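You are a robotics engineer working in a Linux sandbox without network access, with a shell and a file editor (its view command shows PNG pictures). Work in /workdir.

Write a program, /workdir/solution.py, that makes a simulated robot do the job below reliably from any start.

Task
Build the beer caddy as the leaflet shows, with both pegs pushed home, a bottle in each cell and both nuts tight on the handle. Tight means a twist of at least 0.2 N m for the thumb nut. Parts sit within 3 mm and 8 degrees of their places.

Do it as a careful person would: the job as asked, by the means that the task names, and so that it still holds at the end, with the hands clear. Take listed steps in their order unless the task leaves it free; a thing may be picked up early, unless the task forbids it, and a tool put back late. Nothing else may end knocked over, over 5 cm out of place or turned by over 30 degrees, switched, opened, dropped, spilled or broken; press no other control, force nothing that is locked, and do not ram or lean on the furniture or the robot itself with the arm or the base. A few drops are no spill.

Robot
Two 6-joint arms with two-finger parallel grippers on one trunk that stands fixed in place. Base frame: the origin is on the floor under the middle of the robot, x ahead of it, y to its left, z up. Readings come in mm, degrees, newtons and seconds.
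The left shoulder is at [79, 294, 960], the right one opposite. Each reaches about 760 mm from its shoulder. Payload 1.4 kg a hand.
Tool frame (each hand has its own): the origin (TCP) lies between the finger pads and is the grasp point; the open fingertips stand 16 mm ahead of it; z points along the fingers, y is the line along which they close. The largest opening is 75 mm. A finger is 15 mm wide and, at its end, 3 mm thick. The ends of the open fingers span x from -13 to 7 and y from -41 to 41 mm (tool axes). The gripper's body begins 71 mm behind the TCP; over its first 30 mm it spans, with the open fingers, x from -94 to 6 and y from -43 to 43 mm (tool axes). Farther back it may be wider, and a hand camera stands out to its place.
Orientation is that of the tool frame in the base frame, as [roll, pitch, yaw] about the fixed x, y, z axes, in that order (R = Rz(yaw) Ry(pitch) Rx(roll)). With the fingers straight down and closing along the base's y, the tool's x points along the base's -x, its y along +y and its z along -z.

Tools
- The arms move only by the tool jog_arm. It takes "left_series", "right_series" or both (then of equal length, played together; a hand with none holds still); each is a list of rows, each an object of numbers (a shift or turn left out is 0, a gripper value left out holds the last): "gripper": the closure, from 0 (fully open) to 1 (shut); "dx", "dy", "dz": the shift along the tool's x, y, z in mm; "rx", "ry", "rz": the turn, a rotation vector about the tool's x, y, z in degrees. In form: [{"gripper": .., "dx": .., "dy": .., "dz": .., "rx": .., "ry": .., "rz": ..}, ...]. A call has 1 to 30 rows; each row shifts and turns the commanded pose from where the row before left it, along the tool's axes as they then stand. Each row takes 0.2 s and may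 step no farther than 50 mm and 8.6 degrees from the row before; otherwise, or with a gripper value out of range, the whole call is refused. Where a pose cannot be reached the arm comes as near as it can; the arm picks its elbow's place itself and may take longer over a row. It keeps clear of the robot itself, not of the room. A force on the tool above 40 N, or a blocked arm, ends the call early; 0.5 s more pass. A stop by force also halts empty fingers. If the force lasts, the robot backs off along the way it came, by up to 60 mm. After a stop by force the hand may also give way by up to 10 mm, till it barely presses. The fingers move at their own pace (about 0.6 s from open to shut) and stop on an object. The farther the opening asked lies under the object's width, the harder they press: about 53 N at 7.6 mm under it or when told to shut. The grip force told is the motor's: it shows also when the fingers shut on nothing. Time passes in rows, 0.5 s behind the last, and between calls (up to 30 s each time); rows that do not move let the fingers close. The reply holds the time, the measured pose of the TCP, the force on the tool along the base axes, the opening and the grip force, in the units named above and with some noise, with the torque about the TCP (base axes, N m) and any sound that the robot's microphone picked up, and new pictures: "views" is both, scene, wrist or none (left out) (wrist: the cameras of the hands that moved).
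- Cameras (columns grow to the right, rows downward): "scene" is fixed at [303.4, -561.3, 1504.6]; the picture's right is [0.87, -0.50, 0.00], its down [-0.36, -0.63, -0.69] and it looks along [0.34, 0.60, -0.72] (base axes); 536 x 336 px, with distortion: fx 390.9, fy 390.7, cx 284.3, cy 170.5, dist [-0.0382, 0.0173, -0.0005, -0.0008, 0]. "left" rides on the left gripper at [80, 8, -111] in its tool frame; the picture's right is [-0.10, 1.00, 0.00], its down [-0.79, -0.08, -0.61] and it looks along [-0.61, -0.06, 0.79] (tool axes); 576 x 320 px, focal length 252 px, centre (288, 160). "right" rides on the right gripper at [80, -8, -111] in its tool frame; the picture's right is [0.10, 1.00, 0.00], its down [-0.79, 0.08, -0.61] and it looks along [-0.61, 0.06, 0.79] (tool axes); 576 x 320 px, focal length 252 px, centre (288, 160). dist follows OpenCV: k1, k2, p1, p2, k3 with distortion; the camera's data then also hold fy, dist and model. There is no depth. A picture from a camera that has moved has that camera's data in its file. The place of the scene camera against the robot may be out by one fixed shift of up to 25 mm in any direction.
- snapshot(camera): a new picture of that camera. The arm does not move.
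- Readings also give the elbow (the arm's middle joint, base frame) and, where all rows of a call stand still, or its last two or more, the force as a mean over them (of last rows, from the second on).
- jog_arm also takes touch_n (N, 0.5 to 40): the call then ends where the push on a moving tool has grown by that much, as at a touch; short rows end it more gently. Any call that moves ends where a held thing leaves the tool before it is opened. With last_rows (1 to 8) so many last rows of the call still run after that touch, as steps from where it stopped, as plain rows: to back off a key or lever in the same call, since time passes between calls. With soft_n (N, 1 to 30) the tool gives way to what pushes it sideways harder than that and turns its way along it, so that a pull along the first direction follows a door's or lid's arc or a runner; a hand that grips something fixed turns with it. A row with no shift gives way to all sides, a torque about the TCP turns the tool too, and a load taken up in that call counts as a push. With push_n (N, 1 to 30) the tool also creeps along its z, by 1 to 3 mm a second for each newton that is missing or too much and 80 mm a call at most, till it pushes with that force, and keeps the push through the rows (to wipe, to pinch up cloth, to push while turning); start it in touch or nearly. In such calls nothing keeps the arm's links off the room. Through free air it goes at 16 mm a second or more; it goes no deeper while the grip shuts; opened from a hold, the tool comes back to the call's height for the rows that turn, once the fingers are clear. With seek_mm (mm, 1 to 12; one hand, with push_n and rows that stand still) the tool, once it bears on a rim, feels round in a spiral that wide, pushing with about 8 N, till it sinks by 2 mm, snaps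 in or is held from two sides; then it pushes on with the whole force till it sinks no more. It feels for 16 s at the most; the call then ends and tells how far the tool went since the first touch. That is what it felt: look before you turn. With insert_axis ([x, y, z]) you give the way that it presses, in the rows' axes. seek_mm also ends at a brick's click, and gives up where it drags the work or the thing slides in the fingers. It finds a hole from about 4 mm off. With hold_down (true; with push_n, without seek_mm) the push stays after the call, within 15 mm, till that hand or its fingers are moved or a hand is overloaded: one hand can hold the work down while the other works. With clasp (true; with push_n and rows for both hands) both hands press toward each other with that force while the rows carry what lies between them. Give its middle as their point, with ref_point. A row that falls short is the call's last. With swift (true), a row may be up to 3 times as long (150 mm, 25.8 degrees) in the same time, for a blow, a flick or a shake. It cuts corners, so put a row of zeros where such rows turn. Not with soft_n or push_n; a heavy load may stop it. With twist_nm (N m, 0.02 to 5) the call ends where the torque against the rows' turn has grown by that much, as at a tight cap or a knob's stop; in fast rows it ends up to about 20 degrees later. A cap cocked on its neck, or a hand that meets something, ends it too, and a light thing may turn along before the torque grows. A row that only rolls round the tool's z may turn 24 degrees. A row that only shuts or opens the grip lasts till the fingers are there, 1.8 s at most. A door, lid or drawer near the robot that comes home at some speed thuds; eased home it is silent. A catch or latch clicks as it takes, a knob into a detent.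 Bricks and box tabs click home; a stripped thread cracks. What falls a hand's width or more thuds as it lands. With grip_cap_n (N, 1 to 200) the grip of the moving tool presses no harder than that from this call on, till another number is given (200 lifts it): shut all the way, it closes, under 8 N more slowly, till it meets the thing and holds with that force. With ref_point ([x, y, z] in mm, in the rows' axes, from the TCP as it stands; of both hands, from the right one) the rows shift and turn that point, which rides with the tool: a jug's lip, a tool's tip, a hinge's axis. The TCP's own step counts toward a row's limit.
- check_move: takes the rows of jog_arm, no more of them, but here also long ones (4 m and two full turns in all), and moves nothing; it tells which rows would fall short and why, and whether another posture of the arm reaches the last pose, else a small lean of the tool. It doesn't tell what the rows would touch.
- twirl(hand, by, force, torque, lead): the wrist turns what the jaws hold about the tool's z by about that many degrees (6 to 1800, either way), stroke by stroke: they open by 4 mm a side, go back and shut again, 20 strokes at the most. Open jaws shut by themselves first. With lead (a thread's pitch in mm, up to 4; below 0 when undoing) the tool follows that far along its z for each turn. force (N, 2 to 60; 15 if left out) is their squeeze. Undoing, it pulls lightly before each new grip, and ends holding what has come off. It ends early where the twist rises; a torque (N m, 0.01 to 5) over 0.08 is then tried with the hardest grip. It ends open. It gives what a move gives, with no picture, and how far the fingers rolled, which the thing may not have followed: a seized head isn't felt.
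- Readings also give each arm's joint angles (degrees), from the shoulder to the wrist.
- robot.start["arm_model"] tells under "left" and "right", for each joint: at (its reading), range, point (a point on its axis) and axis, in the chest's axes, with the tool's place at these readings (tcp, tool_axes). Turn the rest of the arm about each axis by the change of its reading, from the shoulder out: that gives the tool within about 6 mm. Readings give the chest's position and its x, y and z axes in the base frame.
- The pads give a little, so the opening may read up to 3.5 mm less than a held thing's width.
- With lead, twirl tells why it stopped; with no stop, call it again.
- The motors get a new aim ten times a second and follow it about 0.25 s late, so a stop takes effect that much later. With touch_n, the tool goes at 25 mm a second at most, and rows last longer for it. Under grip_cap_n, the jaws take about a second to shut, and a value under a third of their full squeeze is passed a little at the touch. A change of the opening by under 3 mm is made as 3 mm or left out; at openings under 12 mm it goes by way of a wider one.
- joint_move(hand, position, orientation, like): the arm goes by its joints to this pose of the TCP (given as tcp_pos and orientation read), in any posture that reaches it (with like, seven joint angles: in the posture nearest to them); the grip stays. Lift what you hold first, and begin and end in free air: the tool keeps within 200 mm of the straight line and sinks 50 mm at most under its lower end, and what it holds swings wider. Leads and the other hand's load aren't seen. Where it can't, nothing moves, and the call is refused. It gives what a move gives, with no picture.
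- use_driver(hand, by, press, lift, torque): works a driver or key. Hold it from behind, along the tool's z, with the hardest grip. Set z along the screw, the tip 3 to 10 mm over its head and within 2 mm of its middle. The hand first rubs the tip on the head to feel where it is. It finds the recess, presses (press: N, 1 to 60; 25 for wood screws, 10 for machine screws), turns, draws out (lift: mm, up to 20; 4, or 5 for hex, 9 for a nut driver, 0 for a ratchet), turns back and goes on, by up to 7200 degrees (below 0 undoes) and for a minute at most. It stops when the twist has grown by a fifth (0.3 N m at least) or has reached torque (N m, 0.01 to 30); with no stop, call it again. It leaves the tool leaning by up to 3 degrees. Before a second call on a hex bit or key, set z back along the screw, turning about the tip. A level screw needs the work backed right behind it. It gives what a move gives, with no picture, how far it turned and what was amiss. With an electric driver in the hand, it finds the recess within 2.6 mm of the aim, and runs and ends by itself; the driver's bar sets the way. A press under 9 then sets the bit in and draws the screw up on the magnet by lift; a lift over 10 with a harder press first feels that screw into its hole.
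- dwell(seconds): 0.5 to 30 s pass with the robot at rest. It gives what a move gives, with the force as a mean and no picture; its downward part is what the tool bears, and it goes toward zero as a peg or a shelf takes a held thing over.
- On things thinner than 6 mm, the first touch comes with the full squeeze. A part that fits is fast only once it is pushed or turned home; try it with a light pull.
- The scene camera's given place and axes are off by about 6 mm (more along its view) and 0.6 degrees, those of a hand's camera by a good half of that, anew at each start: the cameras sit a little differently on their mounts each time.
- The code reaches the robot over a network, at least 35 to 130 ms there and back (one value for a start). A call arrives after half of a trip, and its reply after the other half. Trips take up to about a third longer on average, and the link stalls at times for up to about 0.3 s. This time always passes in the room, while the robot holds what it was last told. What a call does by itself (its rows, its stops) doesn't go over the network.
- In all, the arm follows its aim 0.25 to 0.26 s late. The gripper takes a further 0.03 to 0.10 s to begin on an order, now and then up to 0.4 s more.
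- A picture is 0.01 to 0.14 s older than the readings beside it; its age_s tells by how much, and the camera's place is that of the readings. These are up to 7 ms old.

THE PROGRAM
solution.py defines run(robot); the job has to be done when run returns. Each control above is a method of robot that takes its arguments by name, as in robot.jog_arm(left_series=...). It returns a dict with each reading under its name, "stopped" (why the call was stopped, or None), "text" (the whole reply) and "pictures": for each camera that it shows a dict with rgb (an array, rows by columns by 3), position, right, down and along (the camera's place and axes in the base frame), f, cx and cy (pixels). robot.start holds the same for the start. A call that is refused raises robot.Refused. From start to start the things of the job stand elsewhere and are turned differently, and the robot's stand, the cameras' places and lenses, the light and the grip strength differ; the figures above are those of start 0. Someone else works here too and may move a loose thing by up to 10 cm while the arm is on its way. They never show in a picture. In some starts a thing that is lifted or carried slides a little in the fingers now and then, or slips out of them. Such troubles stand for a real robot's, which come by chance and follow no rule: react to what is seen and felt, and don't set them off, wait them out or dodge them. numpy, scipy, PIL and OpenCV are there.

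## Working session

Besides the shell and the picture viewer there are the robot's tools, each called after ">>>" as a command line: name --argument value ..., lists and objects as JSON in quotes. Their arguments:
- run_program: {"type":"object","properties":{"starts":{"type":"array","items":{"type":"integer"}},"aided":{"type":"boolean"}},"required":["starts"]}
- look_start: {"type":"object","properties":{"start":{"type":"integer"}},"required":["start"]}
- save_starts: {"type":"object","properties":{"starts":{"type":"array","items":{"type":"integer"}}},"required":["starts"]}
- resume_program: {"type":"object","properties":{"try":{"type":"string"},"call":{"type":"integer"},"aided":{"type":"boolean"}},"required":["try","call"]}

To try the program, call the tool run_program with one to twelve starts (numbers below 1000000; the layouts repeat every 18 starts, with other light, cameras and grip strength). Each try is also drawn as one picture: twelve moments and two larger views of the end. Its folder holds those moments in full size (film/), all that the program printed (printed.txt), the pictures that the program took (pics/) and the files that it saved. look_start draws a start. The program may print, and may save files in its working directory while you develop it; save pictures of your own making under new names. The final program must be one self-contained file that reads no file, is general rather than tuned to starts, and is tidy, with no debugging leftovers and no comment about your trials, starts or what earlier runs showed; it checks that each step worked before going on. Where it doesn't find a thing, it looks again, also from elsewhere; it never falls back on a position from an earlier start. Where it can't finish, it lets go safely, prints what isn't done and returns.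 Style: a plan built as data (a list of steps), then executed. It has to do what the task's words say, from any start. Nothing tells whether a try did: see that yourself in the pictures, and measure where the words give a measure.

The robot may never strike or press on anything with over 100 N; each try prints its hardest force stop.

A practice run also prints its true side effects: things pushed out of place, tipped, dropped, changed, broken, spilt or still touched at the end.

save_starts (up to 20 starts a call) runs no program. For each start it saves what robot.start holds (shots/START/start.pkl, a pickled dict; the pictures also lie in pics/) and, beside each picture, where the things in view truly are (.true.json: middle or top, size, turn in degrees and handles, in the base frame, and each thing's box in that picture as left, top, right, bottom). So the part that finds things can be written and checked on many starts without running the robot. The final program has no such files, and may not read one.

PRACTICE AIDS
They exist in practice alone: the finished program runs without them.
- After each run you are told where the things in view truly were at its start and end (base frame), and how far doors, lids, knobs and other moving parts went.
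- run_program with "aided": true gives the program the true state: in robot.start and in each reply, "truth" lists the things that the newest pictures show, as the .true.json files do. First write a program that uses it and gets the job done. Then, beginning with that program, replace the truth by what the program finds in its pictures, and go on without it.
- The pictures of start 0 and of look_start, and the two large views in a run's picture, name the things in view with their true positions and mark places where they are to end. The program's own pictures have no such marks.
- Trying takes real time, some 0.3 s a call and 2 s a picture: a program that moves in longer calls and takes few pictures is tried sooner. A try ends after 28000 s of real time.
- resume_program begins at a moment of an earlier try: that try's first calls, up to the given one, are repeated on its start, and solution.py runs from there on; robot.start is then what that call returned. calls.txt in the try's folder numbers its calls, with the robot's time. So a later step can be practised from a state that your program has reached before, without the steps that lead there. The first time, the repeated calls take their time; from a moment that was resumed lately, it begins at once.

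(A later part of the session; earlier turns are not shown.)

```bash
cd /workdir && cat src/p3_sight.py src/p4_world.py
```

```text
# ---------------------------------------------------------------- matching edges in a picture

class View:
    """A hand camera's picture with its lens data."""

    def __init__(self, picture):
        self.rgb = np.asarray(picture["rgb"])
        self.light = cv2.GaussianBlur((self.rgb.astype(np.float32) / 255) ** 2.2, (0, 0), 0.5)
        self.f = float(picture["f"])
        self.centre = np.array([picture["cx"] - 0.5, picture["cy"] - 0.5])
        self.size = np.array(self.rgb.shape[1::-1])

    def project(self, points):
        return self.centre + self.f * points[..., :2] / np.maximum(points[..., 2:], 1.0)

    def rays(self, pixels):
        plane = (np.asarray(pixels, float) - self.centre) / self.f
        return np.concatenate([plane, np.ones(plane.shape[:-1] + (1,))], axis=-1)

    def holds(self, pixels, border=3):
        return ((pixels >= border) & (pixels <= self.size - 1 - border)).all(-1)


Hits = namedtuple("Hits", "depth owner material normal offset")


def cast(view, camera, bodies, pixels):
    """What the rays through these pixels meet first among the (shape, pose) bodies."""
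    rays = view.rays(pixels)
    count = len(rays)
    fall = rays @ camera[2, :3]
    depth = np.where(fall < -0.05, (BENCH_Z - 3 - camera[2, 3]) / np.minimum(fall, -0.05), 1e5)
    owner, material = np.full(count, -1), np.where(depth < 700, GREY, UNKNOWN)
    normal, offset = np.zeros((count, 3)), np.zeros(count)
    to_camera = inv(camera)
    for number, (shape, pose) in enumerate(bodies):
        pose = to_camera @ pose
        near = within(view, apply(pose, shape.corners), pixels, np.arange(count))
        for piece in shape.solids if len(near) else ():
            some = within(view, apply(pose, piece.corners), pixels, near)
            if not len(some):
                continue
            normals = piece.normals @ pose[:3, :3].T
            offsets = piece.offsets + normals @ pose[:3, 3]
            rate = rays[some] @ normals.T
            cross = offsets / np.where(np.abs(rate) < 1e-9, 1e-9, rate)
            entries = np.where(rate < 0, cross, -1e9)
            face = entries.argmax(1)
            entry = entries[np.arange(len(some)), face]
            met = (entry < np.where(rate >= 0, cross, 1e9).min(1)) & (entry > 5) & (entry < depth[some])
            some, face = some[met], face[met]
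            depth[some], owner[some], material[some] = entry[met], number, piece.material
            normal[some], offset[some] = normals[face], offsets[face]
    return Hits(depth, owner, material, normal, offset)


def within(view, corners, pixels, chosen):
    """Those of the chosen pixels that fall into the box round some corners' images."""
    if corners[:, 2].max() < 5:
        return chosen[:0]
    if corners[:, 2].min() < 5:
        return chosen
    image = view.project(corners)
    low, high, some = image.min(0), image.max(0), pixels[chosen]
    return chosen[(some[:, 0] >= low[0]) & (some[:, 0] <= high[0]) & (some[:, 1] >= low[1]) & (some[:, 1] <= high[1])]


class Edges:
    """The points on the bodies' edges that a view should show, and the edges found near them."""

    STEP = 0.5

    def __init__(self, view, camera, bodies, wanted):
        self.view = view
        parts = [(np.zeros((0, 3)), np.zeros((0, 3)), np.zeros(0, int), np.zeros(0, int))]
        for number in wanted:
            shape, pose = bodies[number]
            pose = inv(camera) @ pose
            points, tangents, labels = shape.edge_points(inv(pose)[:3, 3])
            parts.append((apply(pose, points), tangents @ pose[:3, :3].T, labels, np.full(len(labels), number)))
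        points, tangents, self.label, self.body = (np.concatenate(column) for column in zip(*parts))
        self.pixel = view.project(points)
        along = view.project(points + tangents) - self.pixel
        self.across = unit(along)[:, ::-1] * [1, -1]
        self.depth, self.point = points[:, 2], apply(camera, points)
        pull = np.c_[self.across, -(self.across * points[:, :2]).sum(1) / np.maximum(self.depth, 1)]
        self.pull = pull @ camera[:3, :3].T * (view.f / np.maximum(self.depth, 1))[:, None]
        spacing = np.array([shape.spacing for shape, _ in bodies])[self.body]
        self.length = np.minimum(np.linalg.norm(along, axis=1) * spacing, 6.0)
        self.keep((self.depth > 30) & view.holds(self.pixel) & (self.length > 0.7))
        self.sort_out(camera, bodies)

    def keep(self, chosen):
        for name, value in vars(self).items():
            if isinstance(value, np.ndarray):
                setattr(self, name, value[chosen])

    def sort_out(self, camera, bodies):
        """Drops hidden points, and notes which materials meet at the others."""
        steps = np.array([-3.0, -0.9, 0.0, 0.9, 3.0])
        pixels = self.pixel[:, None] + steps[:, None] * self.across[:, None]
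        hits = cast(self.view, camera, bodies, pixels.reshape(-1, 2))
        depth, owner, material, normal, offset = (
            column.reshape(len(pixels), 5, *column.shape[1:]) for column in hits)

        def alike(a, b):
            facing = (normal[:, a] * normal[:, b]).sum(1)
            level = (facing > 0.999) & (np.abs(offset[:, a] - offset[:, b]) < 1)
            curved = (facing > 0.8) & (facing <= 0.999) & (owner[:, a] == owner[:, b])
            return (material[:, a] == material[:, b]) & (level | curved | (owner[:, [a, b]] < 0).all(1))

        foreign = (owner != self.body[:, None]) & (depth < self.depth[:, None] - 8)
        shown = (depth[:, 2] > self.depth - 1.5) & ~foreign.any(1) & ~alike(1, 3)
        shown &= (owner[:, [1, 3]] == self.body[:, None]).any(1)
        self.sides = material[:, [1, 3]]
        self.outer = self.sides[:, 0] != self.sides[:, 1]
        crowded = ~(alike(0, 1) & alike(3, 4))
        contrast = (material[:, 0] != material[:, 1]) | (material[:, 3] != material[:, 4])
        shown &= self.outer | ~contrast
        self.weight = self.length / 5 * np.where(self.outer, 1.0, 0.5) * np.where(crowded, 0.4, 1.0)
        self.keep(shown)

    def measure(self, reach):
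        """Finds the colour steps across each point, as far out as reach (pixels)."""
        steps = np.arange(-reach - 3, reach + 3.01, self.STEP)
        along = self.across[:, ::-1] * [-1, 1]
        line = self.pixel[:, None] + steps[:, None] * self.across[:, None]
        colour = sum(cv2.remap(self.view.light, (line + t * along[:, None]).astype(np.float32), None,
                               cv2.INTER_LINEAR, borderMode=cv2.BORDER_REPLICATE)
                     for t in (-1.8, -0.6, 0.6, 1.8)) / 4
        slope = np.linalg.norm(colour[:, 2:] - colour[:, :-2], axis=2)[:, 4:-4]
        before, middle, after = slope[:, :-2], slope[:, 1:-1], slope[:, 2:]
        peak = (middle > before) & (middle >= after)
        fine = 0.5 * (before - after) / np.minimum(before - 2 * middle + after, -1e-9)
        self.place = steps[6:-6] + self.STEP * np.clip(fine, -0.5, 0.5)
        logs = np.log(colour + 0.006) / 2.2
        change = logs[:, 10:-2] - logs[:, 2:-10]
        hue = np.stack([change[..., 0] - change[..., 2], change[..., 1] - change[..., 0]], axis=2)
        due = HUES[self.sides[:, 1]] - HUES[self.sides[:, 0]]
        size = (due ** 2).sum(1)
        share = (hue * due[:, None]).sum(2) / np.maximum(size, 0.01)[:, None]
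        known = ((size > 0.15) & (self.sides != UNKNOWN).all(1) & (self.sides != HOLE).all(1))[:, None]
        darker = (np.isin(self.sides, (HOLE, ROBOT, GLASS)).astype(float) @ [1, -1])[:, None] * change.mean(2)
        paler = ((self.sides == PALE).astype(float) @ [-1, 1])[:, None] * change.mean(2) * (self.sides == GREY).any(1)[:, None]
        fits = np.maximum(share / 0.25, np.maximum(darker, paler) / 0.6)
        fits = np.where(known, np.clip(fits, 0.05, 1), np.where(darker < 0, 0.15, 1))
        strength = middle / (colour[:, 6:-6].mean(2) + 0.025) / 2.2
        self.merit = peak * fits * strength ** 2 / (strength ** 2 + 0.07 ** 2)
        self.merit *= (middle / np.maximum(cv2.dilate(middle, np.ones((1, 11))), 1e-9)) ** 0.35
        self.merit *= self.view.holds(line[:, 6:-6], 1)

    def nearest(self, chosen, expected, width):
        """For the chosen points: the likeliest step near the expected place, and its worth."""
        worth = self.merit[chosen] * np.exp(-0.5 * ((self.place[chosen] - expected[:, None]) / width) ** 2)
        best = (np.arange(len(worth)), worth.argmax(1))
        return self.place[chosen][best], worth[best]

    def field(self, chosen, width):
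        """The best step's worth for each place across the chosen points."""
        merit = self.merit[chosen]
        field = merit.copy()
        for k in range(1, min(int(5 * width) + 1, merit.shape[1])):
            fade = np.exp(-0.5 * (k * self.STEP / width) ** 2)
            field[:, k:] = np.maximum(field[:, k:], fade * merit[:, :-k])
            field[:, :-k] = np.maximum(field[:, :-k], fade * merit[:, k:])
        return np.pad(field, ((0, 0), (1, 1))).astype(np.float32)

    def search(self, chosen, start, effect, random):
        """The best-fitting error, in standard deviations; effect gives its pixels per point."""
        if len(chosen) > 350:
            some = random.choice(len(chosen), 350, replace=False)
            chosen, start, effect = chosen[some], start[some], effect[some]
        _, sizes, ways = np.linalg.svd(effect / np.sqrt(len(chosen)), full_matrices=False)
        ways, sizes = ways[sizes > 0.3], sizes[sizes > 0.3]
        if not len(sizes) or sizes[0] < 0.8:
            return np.zeros(effect.shape[1])
        moves = (ways @ effect.T / self.STEP).astype(np.float32)
        weight = self.weight[chosen].astype(np.float32)
        scale = min(weight.sum(), 40.0) / weight.sum()
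        tries = random.normal(size=(4000, len(sizes))) * random.uniform(0.4, 1.6, (4000, 1))
        widths = [w for w in (6.0, 4.0, 2.8, 2.0, 1.4, 1.0, 0.8) if w <= max(0.5 * sizes[0], 1.4)]
        for width in widths:
            field = self.field(chosen, width)
            middle = (start / self.STEP + field.shape[1] / 2).astype(np.float32)
            for _ in range(2):
                index = np.clip(tries.astype(np.float32) @ moves + middle, 0, field.shape[1] - 1).astype(int)
                score = scale * (field[np.arange(len(chosen)), index] @ weight) - 0.25 * (tries ** 2).sum(1)
                best = tries[np.argsort(-score)[:30]]
                jitter = np.minimum(0.6 * width / sizes, 0.6) * random.uniform(0.1, 1, (900, 1))
                tries = np.vstack([best, np.repeat(best, 30, 0) + jitter * random.normal(size=(900, len(sizes)))])
        return best[0] @ ways

    def settle(self, chosen, start, effect, error, widths=(1.6, 1.2, 0.9, 0.7, 0.7)):
        """Refines an error by least squares; also gives each point's weight."""
        _, line = np.unique(self.body[chosen] * 1000 + self.label[chosen], return_inverse=True)
        for width in widths:
            found, worth = self.nearest(chosen, start + effect @ error, width)
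            weight = self.weight[chosen] * worth
            weight = weight / (0.12 + 0.03 * np.bincount(line, weight)[line])
            weighted = effect.T * weight
            error = np.linalg.solve(np.eye(len(error)) + weighted @ effect, weighted @ (found - start))
        return error, weight

    def agreement(self, chosen, expected):
        """The share of the chosen points' outline that the picture shows where it is expected."""
        weight = self.weight[chosen] * np.where(self.outer[chosen], 1.0, 0.3)
        return float(self.nearest(chosen, expected, 0.9)[1] @ weight / max(weight.sum(), 1e-6))


# ---------------------------------------------------------------- what is known, and how well

FLEX = np.array([1.3, 1.3, 1.3, 0.25, 0.25, 0.25])
EXACT = np.zeros(6)


def spread(x, y=None, z=0.1, tilt=0.1, yaw=0.1):
    return np.array([x, x if y is None else y, z, tilt, tilt, yaw])


def carried(jacobian, lever):
    """The errors of a frame's origin, taken to a point that is fixed to the frame."""
    return np.vstack([jacobian[:3] + np.radians(np.cross(jacobian[3:].T, lever)).T, jacobian[3:]])


def camera_mount(hand):
    place = np.array([80.0, 8.0 * side_of(hand), -111.5])
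    along = unit([0, 0, -7.9] - place)
    right = unit(np.cross(along, UP))
    return frame(place, np.c_[right, np.cross(along, right), along])


class Thing:
    """A body or frame; its pose is kept relative to its parent (a thing, a hand's name or None)."""

    def __init__(self, kind, pose, parent, slot):
        self.kind, self.pose, self.parent, self.slot = kind, pose, parent, slot
        self.misses = 0
        self.seat = None

    @property
    def shape(self):
        return SHAPES[self.kind]


class World:
    """A Kalman filter over the arms' hidden errors and the poses of all things."""

    def __init__(self):
        self.cov = np.zeros((0, 0))
        self.random = np.random.default_rng(1)
        self.frames, self.things = [], []
        self.bench = None
        self.joints, self.opening, self.offsets, self.offset_slot = {}, {}, {}, {}
        self.flex, self.tool, self.camera, self.fingers = {}, {}, {}, {}
        for hand in HANDS:
            self.offsets[hand], self.offset_slot[hand] = np.zeros(6), self.grow([1.2, 1.5, 1.5, 2, 2, 2])
            self.flex[hand] = self.frame("flex", frame(), hand, FLEX)
            self.tool[hand] = self.frame("tool", frame(), self.flex[hand], spread(2.5, z=2.5, tilt=1.5, yaw=1.5))
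            self.camera[hand] = self.frame("camera", camera_mount(hand), self.tool[hand],
                                           spread(2.8, z=3.2, tilt=0.35, yaw=0.35))
            self.fingers[hand] = [self.frame(kind, frame(), self.tool[hand], spread(0.1, 0.25))
                                  for kind in ("finger +", "finger -")]

    def grow(self, deviations):
        self.cov = np.pad(self.cov, (0, 6))
        self.cov[-6:, -6:] = np.diag(np.square(deviations))
        return slice(len(self.cov) - 6, len(self.cov))

    def frame(self, kind, pose, parent, deviations):
        self.frames.append(Thing(kind, pose, parent, self.grow(deviations)))
        return self.frames[-1]

    def add(self, kind, pose, deviations, parent=None):
        self.things.append(self.frame(kind, pose, parent, deviations))
        return self.things[-1]

    def all(self, kind):
        return [thing for thing in self.things if thing.kind == kind]

    def held(self, hand):
        return next((thing for thing in self.things if thing.parent is self.tool[hand]), None)

    def snapshot(self):
        return (self.cov.copy(), dict(self.offsets), list(self.things), [(f, f.pose) for f in self.frames])

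    def restore(self, snapshot):
        cov, offsets, things, frames = snapshot
        self.cov, self.offsets, self.things = cov.copy(), dict(offsets), list(things)
        self.frames = [thing for thing, _ in frames]
        for thing, pose in frames:
            thing.pose = pose

    def pose(self, thing):
        if thing is None:
            return frame()
        if thing in HANDS:
            return tool_at(thing, self.joints[thing] + self.offsets[thing])
        return self.pose(thing.parent) @ thing.pose

    def locate(self, thing):
        """A thing's pose in the base frame, and how the state's errors shift and turn it."""
        jacobian = np.zeros((6, len(self.cov)))
        if thing is None:
            return frame(), jacobian
        if thing in HANDS:
            tool, places, axes = chain(thing, self.joints[thing] + self.offsets[thing])
            jacobian[:, self.offset_slot[thing]] = np.c_[np.radians(np.cross(axes, tool[:3, 3] - places)), axes].T
            return tool, jacobian
        parent, jacobian = self.locate(thing.parent)
        jacobian = carried(jacobian, parent[:3, :3] @ thing.pose[:3, 3])
        jacobian[:3, thing.slot.start:thing.slot.start + 3] += parent[:3, :3]
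        jacobian[3:, thing.slot.start + 3:thing.slot.stop] += parent[:3, :3]
        return parent @ thing.pose, jacobian

    def relative(self, thing, base):
        """How the state's errors move a thing against another one, along the base frame's axes."""
        (pose, own), (there, common) = self.locate(thing), self.locate(base)
        return own - carried(common, pose[:3, 3] - there[:3, 3])

    def doubt(self, thing, base, point):
        """Covariance of a thing's shift at a point, and of its turn, against another thing."""
        jacobian = carried(self.relative(thing, base), point - self.pose(thing)[:3, 3])
        return jacobian @ self.cov @ jacobian.T

    def correct(self, error):
        for hand in HANDS:
            self.offsets[hand] = self.offsets[hand] + error[self.offset_slot[hand]]
        for thing in self.frames:
            step = error[thing.slot]
            thing.pose = frame(thing.pose[:3, 3] + step[:3], from_rotvec(step[3:]) @ thing.pose[:3, :3])

    def loosen(self, thing, deviations, about=None):
        """Adds doubt to a thing's pose, in the given frame or else along the base's axes."""
        origin = self.pose(thing)[:3, 3]
        about = frame(origin) if about is None else about
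        root = carried(np.kron(np.eye(2), about[:3, :3]) * deviations, origin - about[:3, 3])
        root = np.kron(np.eye(2), self.pose(thing.parent)[:3, :3].T) @ root
        self.cov[thing.slot, thing.slot] += root @ root.T

    def tie(self, thing, jacobian):
        """Makes a thing's error follow from the state's errors as the jacobian tells."""
        rows = jacobian @ self.cov
        self.cov[thing.slot], self.cov[:, thing.slot] = rows, rows.T
        self.cov[thing.slot, thing.slot] = rows @ jacobian.T

    def attach(self, thing, parent):
        """From now on the thing moves with this parent."""
        jacobian, there = self.relative(thing, parent), self.pose(parent)
        thing.pose, thing.parent = inv(there) @ self.pose(thing), parent
        self.tie(thing, np.kron(np.eye(2), there[:3, :3].T) @ jacobian)

    def put(self, thing, parent, pose, deviations):
        """Forgets what was known of a thing; its doubt is given along the parent's axes."""
        thing.pose, thing.parent, thing.misses = pose, parent, 0
        self.cov[thing.slot], self.cov[:, thing.slot] = 0, 0
        self.cov[thing.slot, thing.slot] = np.diag(np.square(deviations))

    def read(self, reply):
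        """Takes in the arms' readings; the further an arm went, the less is known of its flex."""
        for hand in HANDS:
            turn = Rotation.from_euler("xyz", reply[hand + "_orientation"], degrees=True).as_matrix()
            joints = joints_for(hand, frame(reply[hand + "_tcp_pos"], turn))
            kept = np.exp(-norm(joints - self.joints.get(hand, joints)) / 90)
            self.joints[hand], self.opening[hand] = joints, reply[hand + "_gripper_width"]
            flex = self.flex[hand]
            flex.pose = between(frame(), flex.pose, kept)
            self.cov[flex.slot] *= kept
            self.cov[:, flex.slot] *= kept
            self.cov[flex.slot, flex.slot] += np.diag((1 - kept ** 2) * FLEX ** 2)
            for finger, way in zip(self.fingers[hand], (1, -1)):
                finger.pose = frame((0, way * self.opening[hand] / 2, 0))

    def tool_for(self, hand, joints):
        """Where the tool truly is when the joints read so."""
        return tool_at(hand, joints + self.offsets[hand]) @ self.flex[hand].pose @ self.tool[hand].pose

    def joints_to(self, hand, tool):
        return joints_for(hand, tool @ inv(self.flex[hand].pose @ self.tool[hand].pose)) - self.offsets[hand]

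    def arm_bodies(self, hand, joints, opening):
        """An arm as (shape, pose) bodies: two fingers, the hand, its camera and the links."""
        tool = self.tool_for(hand, joints)
        bodies = [(shape, tool @ pose) for shape, pose in gripper_bodies(hand, opening)]
        _, places, axes = chain(hand, joints + self.offsets[hand])
        for start, end, kind in zip(places[1:4], places[2:5], ("link", "link", "wrist")):
            along = unit(end - start)
            bodies.append((SHAPES[kind], frame((start + end) / 2, np.c_[along, axes[1], np.cross(along, axes[1])])))
        return bodies

    def bodies(self, viewer):
        """All that a hand's camera may see, as things and as (shape, pose) bodies."""
        things = self.things + self.fingers["left"] + self.fingers["right"]
        bodies = [(thing.shape, self.pose(thing)) for thing in things]
        bodies.append((SHAPES[viewer + " hand"], self.pose(self.tool[viewer])))
        hand = other(viewer)
        return things, bodies + self.arm_bodies(hand, self.joints[hand], self.opening[hand])[2:]

    def fit(self, hand, view, group, least=0.45):
        """Matches a group of things to a view and learns from those that agree with it.

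        Gives, for each thing in view, the agreement and the amount of outline that it rests on."""
        relative = np.vstack([self.relative(thing, self.camera[hand]) for thing in group])
        values, ways = np.linalg.eigh(relative @ self.cov @ relative.T)
        ways, sizes = ways[:, values > 1e-5], np.sqrt(values[values > 1e-5])
        gain, root = self.cov @ relative.T @ (ways / sizes), (ways * sizes).reshape(len(group), 6, -1)
        before, error = self.snapshot(), np.zeros(len(sizes))
        for turn in range(3):
            things, bodies = self.bodies(hand)
            numbers = [things.index(thing) for thing in group]
            edges = Edges(view, self.pose(self.camera[hand]), bodies, numbers)
            if edges.weight.sum() < 2:
                self.restore(before)
                return {}
            effect = np.zeros((len(edges.body), len(sizes)))
            for number, block in zip(numbers, root):
                own = edges.body == number
                lever = edges.point[own] - bodies[number][1][:3, 3]
                effect[own] = np.c_[edges.pull[own], np.radians(np.cross(lever, edges.pull[own]))] @ block
            chosen, start = np.arange(len(effect)), -effect @ error
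            reach = np.clip(3 * np.percentile(np.linalg.norm(effect, axis=1), 85), 4, 45)
            edges.measure(int(reach if turn == 0 else min(reach, 7)))
            if turn == 0:
                error = edges.search(chosen, start, effect, self.random)
            error, _ = edges.settle(chosen, start, effect, error)
            expected = start + effect @ error
            self.restore(before)
            if np.percentile(np.abs(expected), 90) < 1.5 or turn == 2:
                break
            self.correct(gain @ error)
        scores, trusted = {}, np.zeros(len(effect), bool)
        for thing, number in zip(group, numbers):
            own = edges.body == number
            if edges.weight[own].sum() >= 2:
                scores[thing] = edges.agreement(own, expected[own]), float(edges.weight[own].sum())
                trusted |= own & (scores[thing][0] >= least)
        if trusted.any():
            effect = effect[trusted]
            error, weight = edges.settle(chosen[trusted], start[trusted], effect, error, (0.9, 0.7))
            left = np.linalg.inv(np.eye(len(error)) + (effect.T * weight) @ effect)
            self.correct(gain @ error)
            self.cov -= gain @ (np.eye(len(error)) - left) @ gain.T
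            self.cov = (self.cov + self.cov.T) / 2
        return scores
```

```bash
cd /workdir && cat src/p5_finding.py src/p6_planning.py
```

```text
# ---------------------------------------------------------------- finding and following things

# What is looked for: its colour, how many there are, the turns to try, and its members as
# (kind, x, y, z, yaw). The parts that stand in racks are looked for together with their racks.
Sought = namedtuple("Sought", "material count yaws members")
SOUGHT = [
    Sought(GREEN, 1, range(-9, 10, 3), [
        ("slat rack", 0, 0, 0, 0), ("slat", -52, 0, 4, -90), ("slat", 0, 0, 4, -90),
        ("forked divider", 52, 0, 4, -90), ("board rack", 183, 20, 0, 0),
        ("end board", 183, -12, 4, 90), ("end board", 183, 52, 4, -90)]),
    Sought(PALE, 1, range(0, 180, 9), [("floor", 0, 0, 0, 0)]),
    Sought(BROWN, 1, range(-15, 16, 5), [("divider stand", 0, 0, 0, 0), ("notched divider", 0, 0, 4, 0)]),
    Sought(BRASS, 4, [0], [("bottle", 0, 0, 0, 0)]),
    Sought(BROWN, 1, range(0, 180, 6), [("handle", 0, 0, 0, 0)]),
    Sought(BROWN, 2, range(0, 360, 15), [("peg", 0, 0, 9, 0)]),
    Sought(BRASS, 2, [0], [("nut", 0, 0, 0, 0)]),
]
RACKS = ("slat rack", "board rack", "divider stand")
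WORKTOP = np.array([(-112.0, -660.0), (385.0, 225.0)])  # corners, from the slat rack's middle
AHEAD = flat(390, 290, BENCH_Z)  # until that rack is found: puts the worktop squarely before the robot
ON_BENCH = spread(1, z=0.04, tilt=0.03, yaw=0.7)


def soft(values, width):
    return 0.5 + 0.5 * np.tanh(values / (2 * width))


def colour_maps(view, free):
    """For each material, how well each pixel's colour suits it, judged against the grey bench."""
    logs = np.log(cv2.GaussianBlur(view.rgb.astype(np.float32), (0, 0), 0.8) + 8)
    hues = np.stack([logs[..., 0] - logs[..., 2], logs[..., 1] - logs[..., 0]], axis=2)
    grey = free & (np.abs(hues[..., 0] - 0.07) < 0.2) & (np.abs(hues[..., 1] + 0.03) < 0.1)
    warm, green = np.moveaxis(hues - (np.median(hues[grey], axis=0) if grey.any() else 0), 2, 0)
    red, wood = -green - 0.39 * warm, soft(warm - 0.2, 0.04)
    glare = soft(logs[..., :2].min(2) - 5.42, 0.03) * soft(warm - 0.02, 0.02)
    greens = cv2.morphologyEx(soft(green - 0.09, 0.02), cv2.MORPH_CLOSE, np.ones((7, 7)))
    return {GREEN: greens,
            PALE: np.maximum(glare, wood * soft(0.03 - red, 0.012) * soft(0.75 - warm, 0.05)),
            BROWN: soft(warm - 0.36, 0.06) * soft(red + 0.003, 0.012),
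            BRASS: np.maximum(glare, wood * soft(-0.04 - red, 0.015))}


def template(sought, random):
    """Points inside the pieces of the sought colour, and a fence of points round them."""
    pieces = [apply(flat(*place), piece.corners) for kind, *place in sought.members
              for piece in SHAPES[kind].solids if piece.material == sought.material]
    inside = np.vstack([random.dirichlet(np.full(len(corners), 1.5 / len(corners)), 48 // len(pieces)) @ corners
                        for corners in pieces])
    corners = np.vstack(pieces)
    swollen = (corners[:, None, :2] + ring(6.0, 8)).reshape(-1, 2)
    hull = swollen[ConvexHull(swollen).vertices]
    hull = np.vstack([hull, hull[:1]])
    run = np.r_[0, np.cumsum(np.linalg.norm(np.diff(hull, axis=0), axis=1))]
    fence = np.c_[tuple(np.interp(np.arange(24) * run[-1] / 24, run, column) for column in hull.T)]
    return np.vstack([inside, lift(fence, 2, corners[:, 2].min()), lift(fence, 2, corners[:, 2].max())])


def colour_guesses(world, view, camera, sought, colour, hits):
    """Poses on the bench at which the sought thing's colour fills its outline, with scores, best first."""
    points = template(sought, world.random)
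    inside = points[:-48]
    middle = inside[np.linalg.norm(inside - inside.mean(0), axis=1).argmin()]
    known = (hits.owner >= 0) & (hits.material == sought.material)
    rows, columns = np.nonzero((colour > 0.6) & ~known)
    rays = view.rays(np.c_[columns, rows]) @ camera[:3, :3].T
    rays = rays[rays[:, 2] < -0.1]
    places = camera[:2, 3] + rays[:, :2] * (BENCH_Z + middle[2] - camera[2, 3]) / rays[:, 2:]
    low, high = ((170, -480), (870, 520)) if world.bench is None else world.bench[:2, 3] + WORKTOP
    places = np.unique(np.round(places[((places > low) & (places < high)).all(1)] / 3) * 3, axis=0)
    places = world.random.permutation(places)[:30000 // max(len(sought.yaws), 10)]
    to_camera = inv(camera).astype(np.float32)

    def score(places, yaw):
        local = (points - [*middle[:2], 0]) @ (to_camera[:3, :3] @ rot("z", yaw)).T
        seen = (apply(to_camera, lift(places, 2, BENCH_Z))[:, None] + local).astype(np.float32)
        pixels = view.project(seen)
        column, row = np.moveaxis(np.clip(np.rint(pixels), 0, view.size - 1).astype(int), 2, 0)
        hidden = ~view.holds(pixels, 0) | known[row, column]
        hidden |= (hits.owner[row, column] >= 0) & (hits.depth[row, column] < seen[..., 2])
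        values = colour[row, column]
        filled = np.where(hidden, 0.3, values)[:, :-48].mean(1)
        fence = np.where(hidden, 0.2, values)[:, -48:].reshape(len(places), 2, 24).min(1).mean(1)
        return filled - 1.5 * fence

    if not len(places):
        return
    scores = np.array([score(places, yaw) for yaw in sought.yaws])
    while scores.max() > 0.4:
        turn, best = np.unravel_index(scores.argmax(), scores.shape)
        near = places[best] + world.random.normal(size=(150, 2)) * 3
        yaws = [sought.yaws[turn] + step for step in ((-6, -3, 0, 3, 6) if len(sought.yaws) > 1 else (0,))]
        fine = np.array([score(near, yaw) for yaw in yaws])
        step, nearest = np.unravel_index(fine.argmax(), fine.shape)
        yield flat(*near[nearest], BENCH_Z, yaws[step]) @ frame((-middle[0], -middle[1], 0)), fine.max()
        alike = np.abs(wrap(np.array(sought.yaws) - sought.yaws[turn], 180)) < 40
        scores[np.ix_(alike, np.linalg.norm(places - places[best], axis=1) < 30)] = 0


def try_guess(world, hand, view, sought, pose, colour_score):
    """Keeps a guess if the picture shows the edges of such a thing there."""
    before = world.snapshot()
    (kind, *place), *others = sought.members
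    group = [world.add(kind, pose @ flat(*place), EXACT)]
    camera, errors = world.locate(world.camera[hand])
    ray = pose[:3, 3] - camera[:3, 3]
    errors = carried(errors, ray)
    errors[:3] -= np.outer(ray / ray[2], errors[2])
    errors[3:5] = 0
    world.tie(group[0], errors)
    world.loosen(group[0], ON_BENCH * [6, 6, 1, 1, 1, 0 if len(sought.yaws) == 1 else 7])
    for kind, *place in others:
        doubt = spread(3, z=0.04, tilt=0.03, yaw=0.5) if kind in RACKS else spread(1, tilt=0.4, yaw=0.4)
        group.append(world.add(kind, flat(*place), doubt, group[0]))
    scores = np.array([(0, 0), *world.fit(hand, view, group).values()])
    there = world.pose(group[0])[:2, 3]
    crowded = any(thing.parent is None and thing not in group and norm(thing.pose[:2, 3] - there) < 20
                  for thing in world.things)
    agreement, outline = scores.T
    if (crowded or outline.sum() < 5 or (agreement[outline > 25] < 0.4).any()
            or np.average(agreement, weights=outline) < 0.76 - 0.25 * colour_score):
        world.restore(before)
        return False
    if group[0].kind == "slat rack":
        world.bench = world.pose(group[0])
    return True


def missing(world):
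    return [sought for sought in SOUGHT if len(world.all(sought.members[0][0])) < sought.count]


def find_missing(world, hand, view):
    """Looks through a view for all that has not been found yet or has been lost."""
    hits = None
    for sought in missing(world):
        for _ in range(sought.count):
            camera = world.pose(world.camera[hand])
            if hits is None:
                grid = np.mgrid[1:view.size[1]:3, 1:view.size[0]:3]
                coarse = cast(view, camera, world.bodies(hand)[1], grid[::-1].reshape(2, -1).T.astype(float))
                fine = np.ix_(np.arange(view.size[1]) // 3, np.arange(view.size[0]) // 3)
                hits = Hits(*(column.reshape(grid[0].shape)[fine] for column in coarse[:3]), None, None)
                colours = colour_maps(view, hits.material == GREY)
            guesses = colour_guesses(world, view, camera, sought, colours[sought.material], hits)
            if not any(try_guess(world, hand, view, sought, *guess) for guess in itertools.islice(guesses, 4)):
                break
            hits = None
            if sought not in missing(world):
                break


def is_loose(thing):
    return thing.parent is None and thing.kind not in RACKS and thing.kind != "floor"


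def absorb(world, hand, view, watched=()):
    """Learns what a view shows; gives the agreement and the outline seen for each thing in it."""
    if world.held(hand) is None:
        world.fit(hand, view, world.fingers[hand], 0.6)
    steady = [thing for thing in world.things if thing not in watched and not is_loose(thing)]
    scores = world.fit(hand, view, steady) if steady else {}
    for thing in list(watched) + [thing for thing in world.things if is_loose(thing) and thing not in watched]:
        scores.update(world.fit(hand, view, [thing]))
    for thing, (agreement, outline) in scores.items():
        if agreement > 0.55:
            thing.misses = 0
        elif agreement < 0.35 and outline > 8:
            thing.misses += 1
        if thing.misses >= 2 and is_loose(thing) and any(s.members[0][0] == thing.kind for s in SOUGHT):
            world.things.remove(thing)
    find_missing(world, hand, view)
    world.bench = world.pose(world.all("slat rack")[0]) if world.all("slat rack") else None
    return scores


# ---------------------------------------------------------------- room to move, ways and viewpoints

LEVERS = np.array([8.0, 8.0, 7.0, 4.5, 3.2, 2.2])  # mm that the hand goes for a degree of each joint
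TRUNK = Shape().box((-300, 110), span(440), (0, 1100), ROBOT).finish()
# From the slat rack's middle: the bench; the wall, leaflet and brewing gear that border the work;
# and the space in which a bottle may stand that has not been found.
BENCH = Shape().box((-112, 600), (-1500, 225), (-60, -9), GREY).finish()
BORDER = (Shape().box((-600, 600), (225, 300), (-700, 900), GREY).box((520, 600), (-1500, 225), (0, 900), GREY)
          .prism([(345, 0), (440, 300), (520, 300), (520, 0)], 1, -500, 90, GREY)
          .box((178, 520), (-1500, -594), (0, 135), GREY).box((215, 520), (-1500, -680), (0, 300), GREY)
          .box((-80, 178), (-1500, -612), (0, 18), GREY).finish())
UNSEEN = Shape().box(*WORKTOP.T, (0, 168), GREY).finish()


@functools.cache
def skin(shape, spacing):
    """Points all over a shape's surface."""
    points = [shape.corners]
    for piece in shape.solids:
        for a, b, c in piece.corners[ConvexHull(piece.corners).simplices]:
            n = int(2 * max(norm(a - b), norm(b - c), norm(c - a)) / spacing) + 1
            i, j = np.triu_indices(n + 1)
            points.append(a + np.outer(i, b - a) / n + np.outer(j - i, c - a) / n)
    points = np.vstack(points)
    first = np.unique(np.floor(points / spacing), axis=0, return_index=True)[1]
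    return np.unique(np.vstack([shape.corners, points[first]]).round(1), axis=0)


def skins(bodies, spacing=11.0):
    return [apply(pose, skin(shape, spacing)) for shape, pose in bodies]


class Solids:
    """Bodies packed for quick questions about distances and lines of sight."""

    def __init__(self, bodies):
        pieces = [(number, piece, pose) for number, (shape, pose) in enumerate(bodies)
                  for piece in shape.solids if piece.material != HOLE]
        normals = [piece.normals @ pose[:3, :3].T for _, piece, pose in pieces]
        offsets = [piece.offsets + turned @ pose[:3, 3] for (_, piece, pose), turned in zip(pieces, normals)]
        corners = [apply(pose, piece.corners) for _, piece, pose in pieces]
        self.low, self.high = np.array([c.min(0) for c in corners]), np.array([c.max(0) for c in corners])
        self.size, self.owner = len(bodies), np.array([number for number, *_ in pieces])
        self.counts = np.array([len(turned) for turned in normals])
        self.planes = np.c_[np.vstack(normals), -np.concatenate(offsets)].astype(np.float32)

    def near(self, points, reach):
        chosen = ((self.low < points.max(0) + reach) & (self.high > points.min(0) - reach)).all(1)
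        counts = self.counts[chosen]
        return self.owner[chosen], self.planes[np.repeat(chosen, self.counts)], np.cumsum(counts) - counts

    def gaps(self, points, most=40.0):
        """For each body, how near the nearest of the points comes to it."""
        owner, planes, starts = self.near(points, most)
        gaps = np.full(self.size, most)
        if len(starts):
            heights = planes[:, :3] @ points.T.astype(np.float32) + planes[:, 3:]
            np.minimum.at(gaps, owner, np.maximum.reduceat(heights, starts).min(1))
        return gaps

    def in_sight(self, eye, points):
        _, planes, starts = self.near(np.vstack([points, eye]), 0)
        if not len(starts):
            return np.ones(len(points), bool)
        rate = planes[:, :3] @ (points - eye - 2 * unit(points - eye)).T.astype(np.float32)
        cross = -(planes[:, :3] @ eye + planes[:, 3])[:, None] / np.where(np.abs(rate) < 1e-6, 1e-6, rate)
        entry = np.maximum.reduceat(np.where(rate < 0, cross, 0), starts)
        leave = np.minimum.reduceat(np.where(rate >= 0, cross, 1), starts)
        return ~(np.maximum(entry, 0) < np.minimum(leave, 1)).any(0)


class Room:
    """The space that one arm has among all that it must not touch.

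    loaded: with what the hand carries; alone: as if the other arm were not there."""

    def __init__(self, world, hand, opening=None, ignore=(), extra=(), loaded=True, alone=False):
        self.world, self.hand, held = world, hand, world.held(hand)
        self.load = [(held.shape, held.pose)] if held and loaded else []
        self.gripper = gripper_bodies(hand, world.opening[hand] if opening is None else opening)
        self.parts = skins(self.gripper + self.load)
        self.things = [thing for thing in world.things if thing is not held and thing not in ignore]
        self.bodies = [(thing.shape, world.pose(thing)) for thing in self.things] + list(extra)
        arm = [] if alone else world.arm_bodies(other(hand), world.joints[other(hand)], world.opening[other(hand)])
        self.other_arm = slice(len(self.bodies), len(self.bodies) + len(arm))
        self.bodies += arm
        if world.bench is not None:
            self.bodies += [(BORDER, world.bench), (BENCH, world.bench)]
        unseen = [(UNSEEN, world.bench)] * (len(world.all("bottle")) < 4)
        if world.bench is None:
            unseen = [(UNSEEN, raised(AHEAD, 75))]
        self.solids = Solids(self.bodies + unseen + [(TRUNK, frame())])
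        self.overlooked = None

    def overlook(self, thing):
        """Until further notice, this thing is the one to be touched."""
        self.overlooked = self.things.index(thing) if thing in self.things else None

    def gaps(self, joints):
        tool = self.world.tool_for(self.hand, joints)
        places = chain(self.hand, joints + self.world.offsets[self.hand])[1]
        links = np.vstack([np.linspace(places[2], places[3], 7), places[4], (places[3] + places[4]) / 2])
        gaps = [self.solids.gaps(apply(tool, points)) for points in self.parts]
        gaps = np.min(gaps + [self.solids.gaps(links, 85.0) - 45], axis=0)
        if self.overlooked is not None:
            gaps[self.overlooked] = gaps.max()
        return gaps

    def clearance(self, joints):
        return float(self.gaps(joints).min())

    def judge(self, tools, margin=4.0):
        """The cost of having the tool at these poses, and the loose things that are in its way."""
        joints = [self.world.joints_to(self.hand, tool) for tool in tools]
        spare = min(map(joint_room, joints))
        if spare < 2.5:
            return np.inf, []
        gaps = np.min([self.gaps(angles) for angles in joints], axis=0)
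        loose = [n for n, thing in enumerate(self.things) if is_loose(thing) and gaps[n] < margin + 3]
        free = np.delete(gaps, loose).min()
        cost = 4 / (min(spare, 20) + 2) + 6 / (min(free, 20) + 2) + 3 * len(loose) if free >= margin else np.inf
        return cost, [self.things[n] for n in loose]

    def way(self, start, goal, margin=22.0):
        """Joint angles that lead from start to goal by straight stretches, clear of everything."""
        ends = [(end, self.gaps(end) - 1.5) for end in (start, goal)]

        def tilt(joints):
            return tilt_of(self.world.tool_for(self.hand, joints) @ self.load[0][1]) if self.load else 0

        def reach(a, b):
            """How far along the stretch from a to b the arm is free."""
            length, share = max(norm((b - a) * LEVERS), 1e-6), 0.0
            while share < 1:
                joints = a + share * (b - a)
                need = np.min([gaps + 0.15 * norm((joints - end) * LEVERS) for end, gaps in ends], axis=0)
                spare = (self.gaps(joints) - np.minimum(need, margin)).min()
                if spare < 0 or tilt(joints) > most_tilt:
                    return max(share - 20 / length, 0.0)
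                share += (spare + 6) / length
            return 1.0

        most_tilt = max(tilt(start), tilt(goal)) + 25
        if reach(start, goal) == 1:
            return [start, goal]
        trees, random = ([[start]], [[goal]]), self.world.random
        for turn in range(700):
            aim = self.detour(start, goal, turn)
            branches = []
            for tree in trees[::1 if turn % 2 else -1]:
                branch = min(tree, key=lambda way: norm((way[-1] - aim) * LEVERS))
                share = reach(branch[-1], aim)
                aim = branch[-1] + share * (aim - branch[-1])
                branches.append(branch + [aim])
                if share > 0:
                    tree.append(branches[-1])
            if share == 1:
                first, second = branches[::1 if turn % 2 else -1]
                return shortened(first + second[-2::-1], reach, random)
        raise NoWay(f"the {self.hand} arm has no free way")

    def detour(self, start, goal, turn):
        """Joint angles to try a way through: mostly higher than the straight stretch, wider each turn."""
        random = self.world.random
        tool = between(tool_at(self.hand, start), tool_at(self.hand, goal), np.clip(random.uniform(-0.3, 1.3), 0, 1))
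        size = random.uniform(0.2, 1) * min(1 + turn / 60, 3)
        shift = size * (random.normal(size=3) * 45 + 70 * UP)
        tool = frame(tool[:3, 3] + shift, from_rotvec(size * random.normal(size=3) * [5, 5, 12]) @ tool[:3, :3])
        return np.clip(joints_for(self.hand, tool), JOINT_LOW + [3, 3, 26, 3, 8, 3], JOINT_HIGH - [3, 3, 3, 3, 8, 3])


def shortened(way, reach, random):
    for _ in range(4):
        corners = [way[0]]
        for here, after in zip(way[1:], way[2:]):
            corners += [here] * bool(reach(corners[-1], after) < 1)
        way = corners + way[-1:]
        if len(way) <= 3:
            break
        i = random.integers(len(way) - 3)
        middle = (way[i + 1] + way[i + 2]) / 2
        if reach(way[i], middle) == 1 and reach(middle, way[i + 3]) == 1:
            way[i + 1:i + 3] = [middle]
    return way


class Outlook:
    """Chooses from where a hand's camera is to look."""

    def __init__(self, world, hand, **room):
        self.world, self.hand, self.room = world, hand, Room(world, hand, **room)
        self.mount, self.solids = world.camera[hand].pose, Solids(self.room.bodies + [(TRUNK, frame())])
        self.screen = Solids([(shape, inv(self.mount) @ pose) for shape, pose in self.room.gripper[:3] + self.room.load])

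    def shown(self, camera, points):
        local = apply(inv(camera), points)
        shown = (np.abs(local[:, :2]) < local[:, 2:] * [1.05, 0.57]).all(1) & (local[:, 2] > 50)
        shown[shown] = self.screen.in_sight(np.zeros(3), local[shown])
        shown[shown] = self.solids.in_sight(camera[:3, 3], points[shown])
        return shown

    def telling(self, camera, thing, point):
        """The information that a picture would give on a thing's shift and turn at a point."""
        pose = self.world.pose(thing)
        places, tangents, labels = thing.shape.edge_points(apply(inv(pose), camera[:3, 3]))
        places, tangents = apply(pose, places), tangents @ pose[:3, :3].T
        shown = self.shown(camera, places)
        rays, labels = places[shown] - camera[:3, 3], labels[shown]
        pull = np.cross(unit(rays), tangents[shown]) * 252 / (rays @ camera[:3, 2:3])
        effect = np.c_[pull, np.radians(np.cross(places[shown] - point, pull))]
        weight = thing.shape.spacing / 10 / (0.12 + 0.015 * np.bincount(labels, minlength=1)[labels])
        return (effect.T * weight) @ effect + np.eye(6) * 1e-3

    def choose(self, point, cost, farthest=420):
        """Joint angles from which the camera faces a point, in the order of their cost."""
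        world, random, found = self.world, self.world.random, []

        def judge(sight):
            azimuth, elevation, distance, across, down, roll = sight
            line = rot("z", azimuth) @ rot("y", elevation)
            turn = line @ rot("y", 90) @ rot("z", 90 + roll) @ rot("y", across) @ rot("x", down)
            camera = frame(point - distance * line[:, 0], turn)
            joints = world.joints_to(self.hand, camera @ inv(self.mount))
            if joint_room(joints) > 4 and distance > 110 and self.room.clearance(joints) > 24:
                way = norm((joints - world.joints[self.hand]) * LEVERS)
                found.append((cost(camera) + way / 4000, tuple(sight), joints))

        for _ in range(4000):
            if len(found) < 50:
                judge(random.uniform([-120, 5, 130, -38, -22, -40], [120, 85, farthest, 38, 22, 40]))
        for _ in range(70 * bool(found)):
            best = sorted(found, key=lambda entry: entry[0])[random.integers(min(3, len(found)))]
            judge(best[1] + random.normal(size=6) * [8, 6, 20, 8, 6, 10])
        return [joints for *_, joints in sorted(found, key=lambda entry: entry[0])]

    def on_pair(self, thing, bases, point, weights):
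        """Views that tell most on how a thing's point stands to the others; weights tell what matters."""
        known = np.linalg.inv(self.world.doubt(thing, bases[0], point) + np.eye(6) * 1e-4)

        def cost(camera):
            noise = np.linalg.inv(self.telling(camera, thing, point))
            noise += np.linalg.inv(sum(self.telling(camera, base, point) for base in bases))
            ray = point - camera[:3, 3]
            noise[:3, :3] += (ray @ ray * np.eye(3) + 30 * np.outer(ray, ray)) * 0.0005 ** 2
            return np.log(np.diag(np.linalg.inv(known + np.linalg.inv(noise))) @ np.square(weights)) / 2

        return self.choose(point, cost)

    def on_points(self, points, weights):
        """Views that show most of some points, and from near."""
        def cost(camera):
            nearness = np.minimum(330 / np.linalg.norm(points - camera[:3, 3], axis=1), 1) ** 2
            return -np.log((weights * nearness) @ self.shown(camera, points) + 1e-3)

        return self.choose(points[self.world.random.choice(len(points), p=weights / weights.sum())], cost)
```

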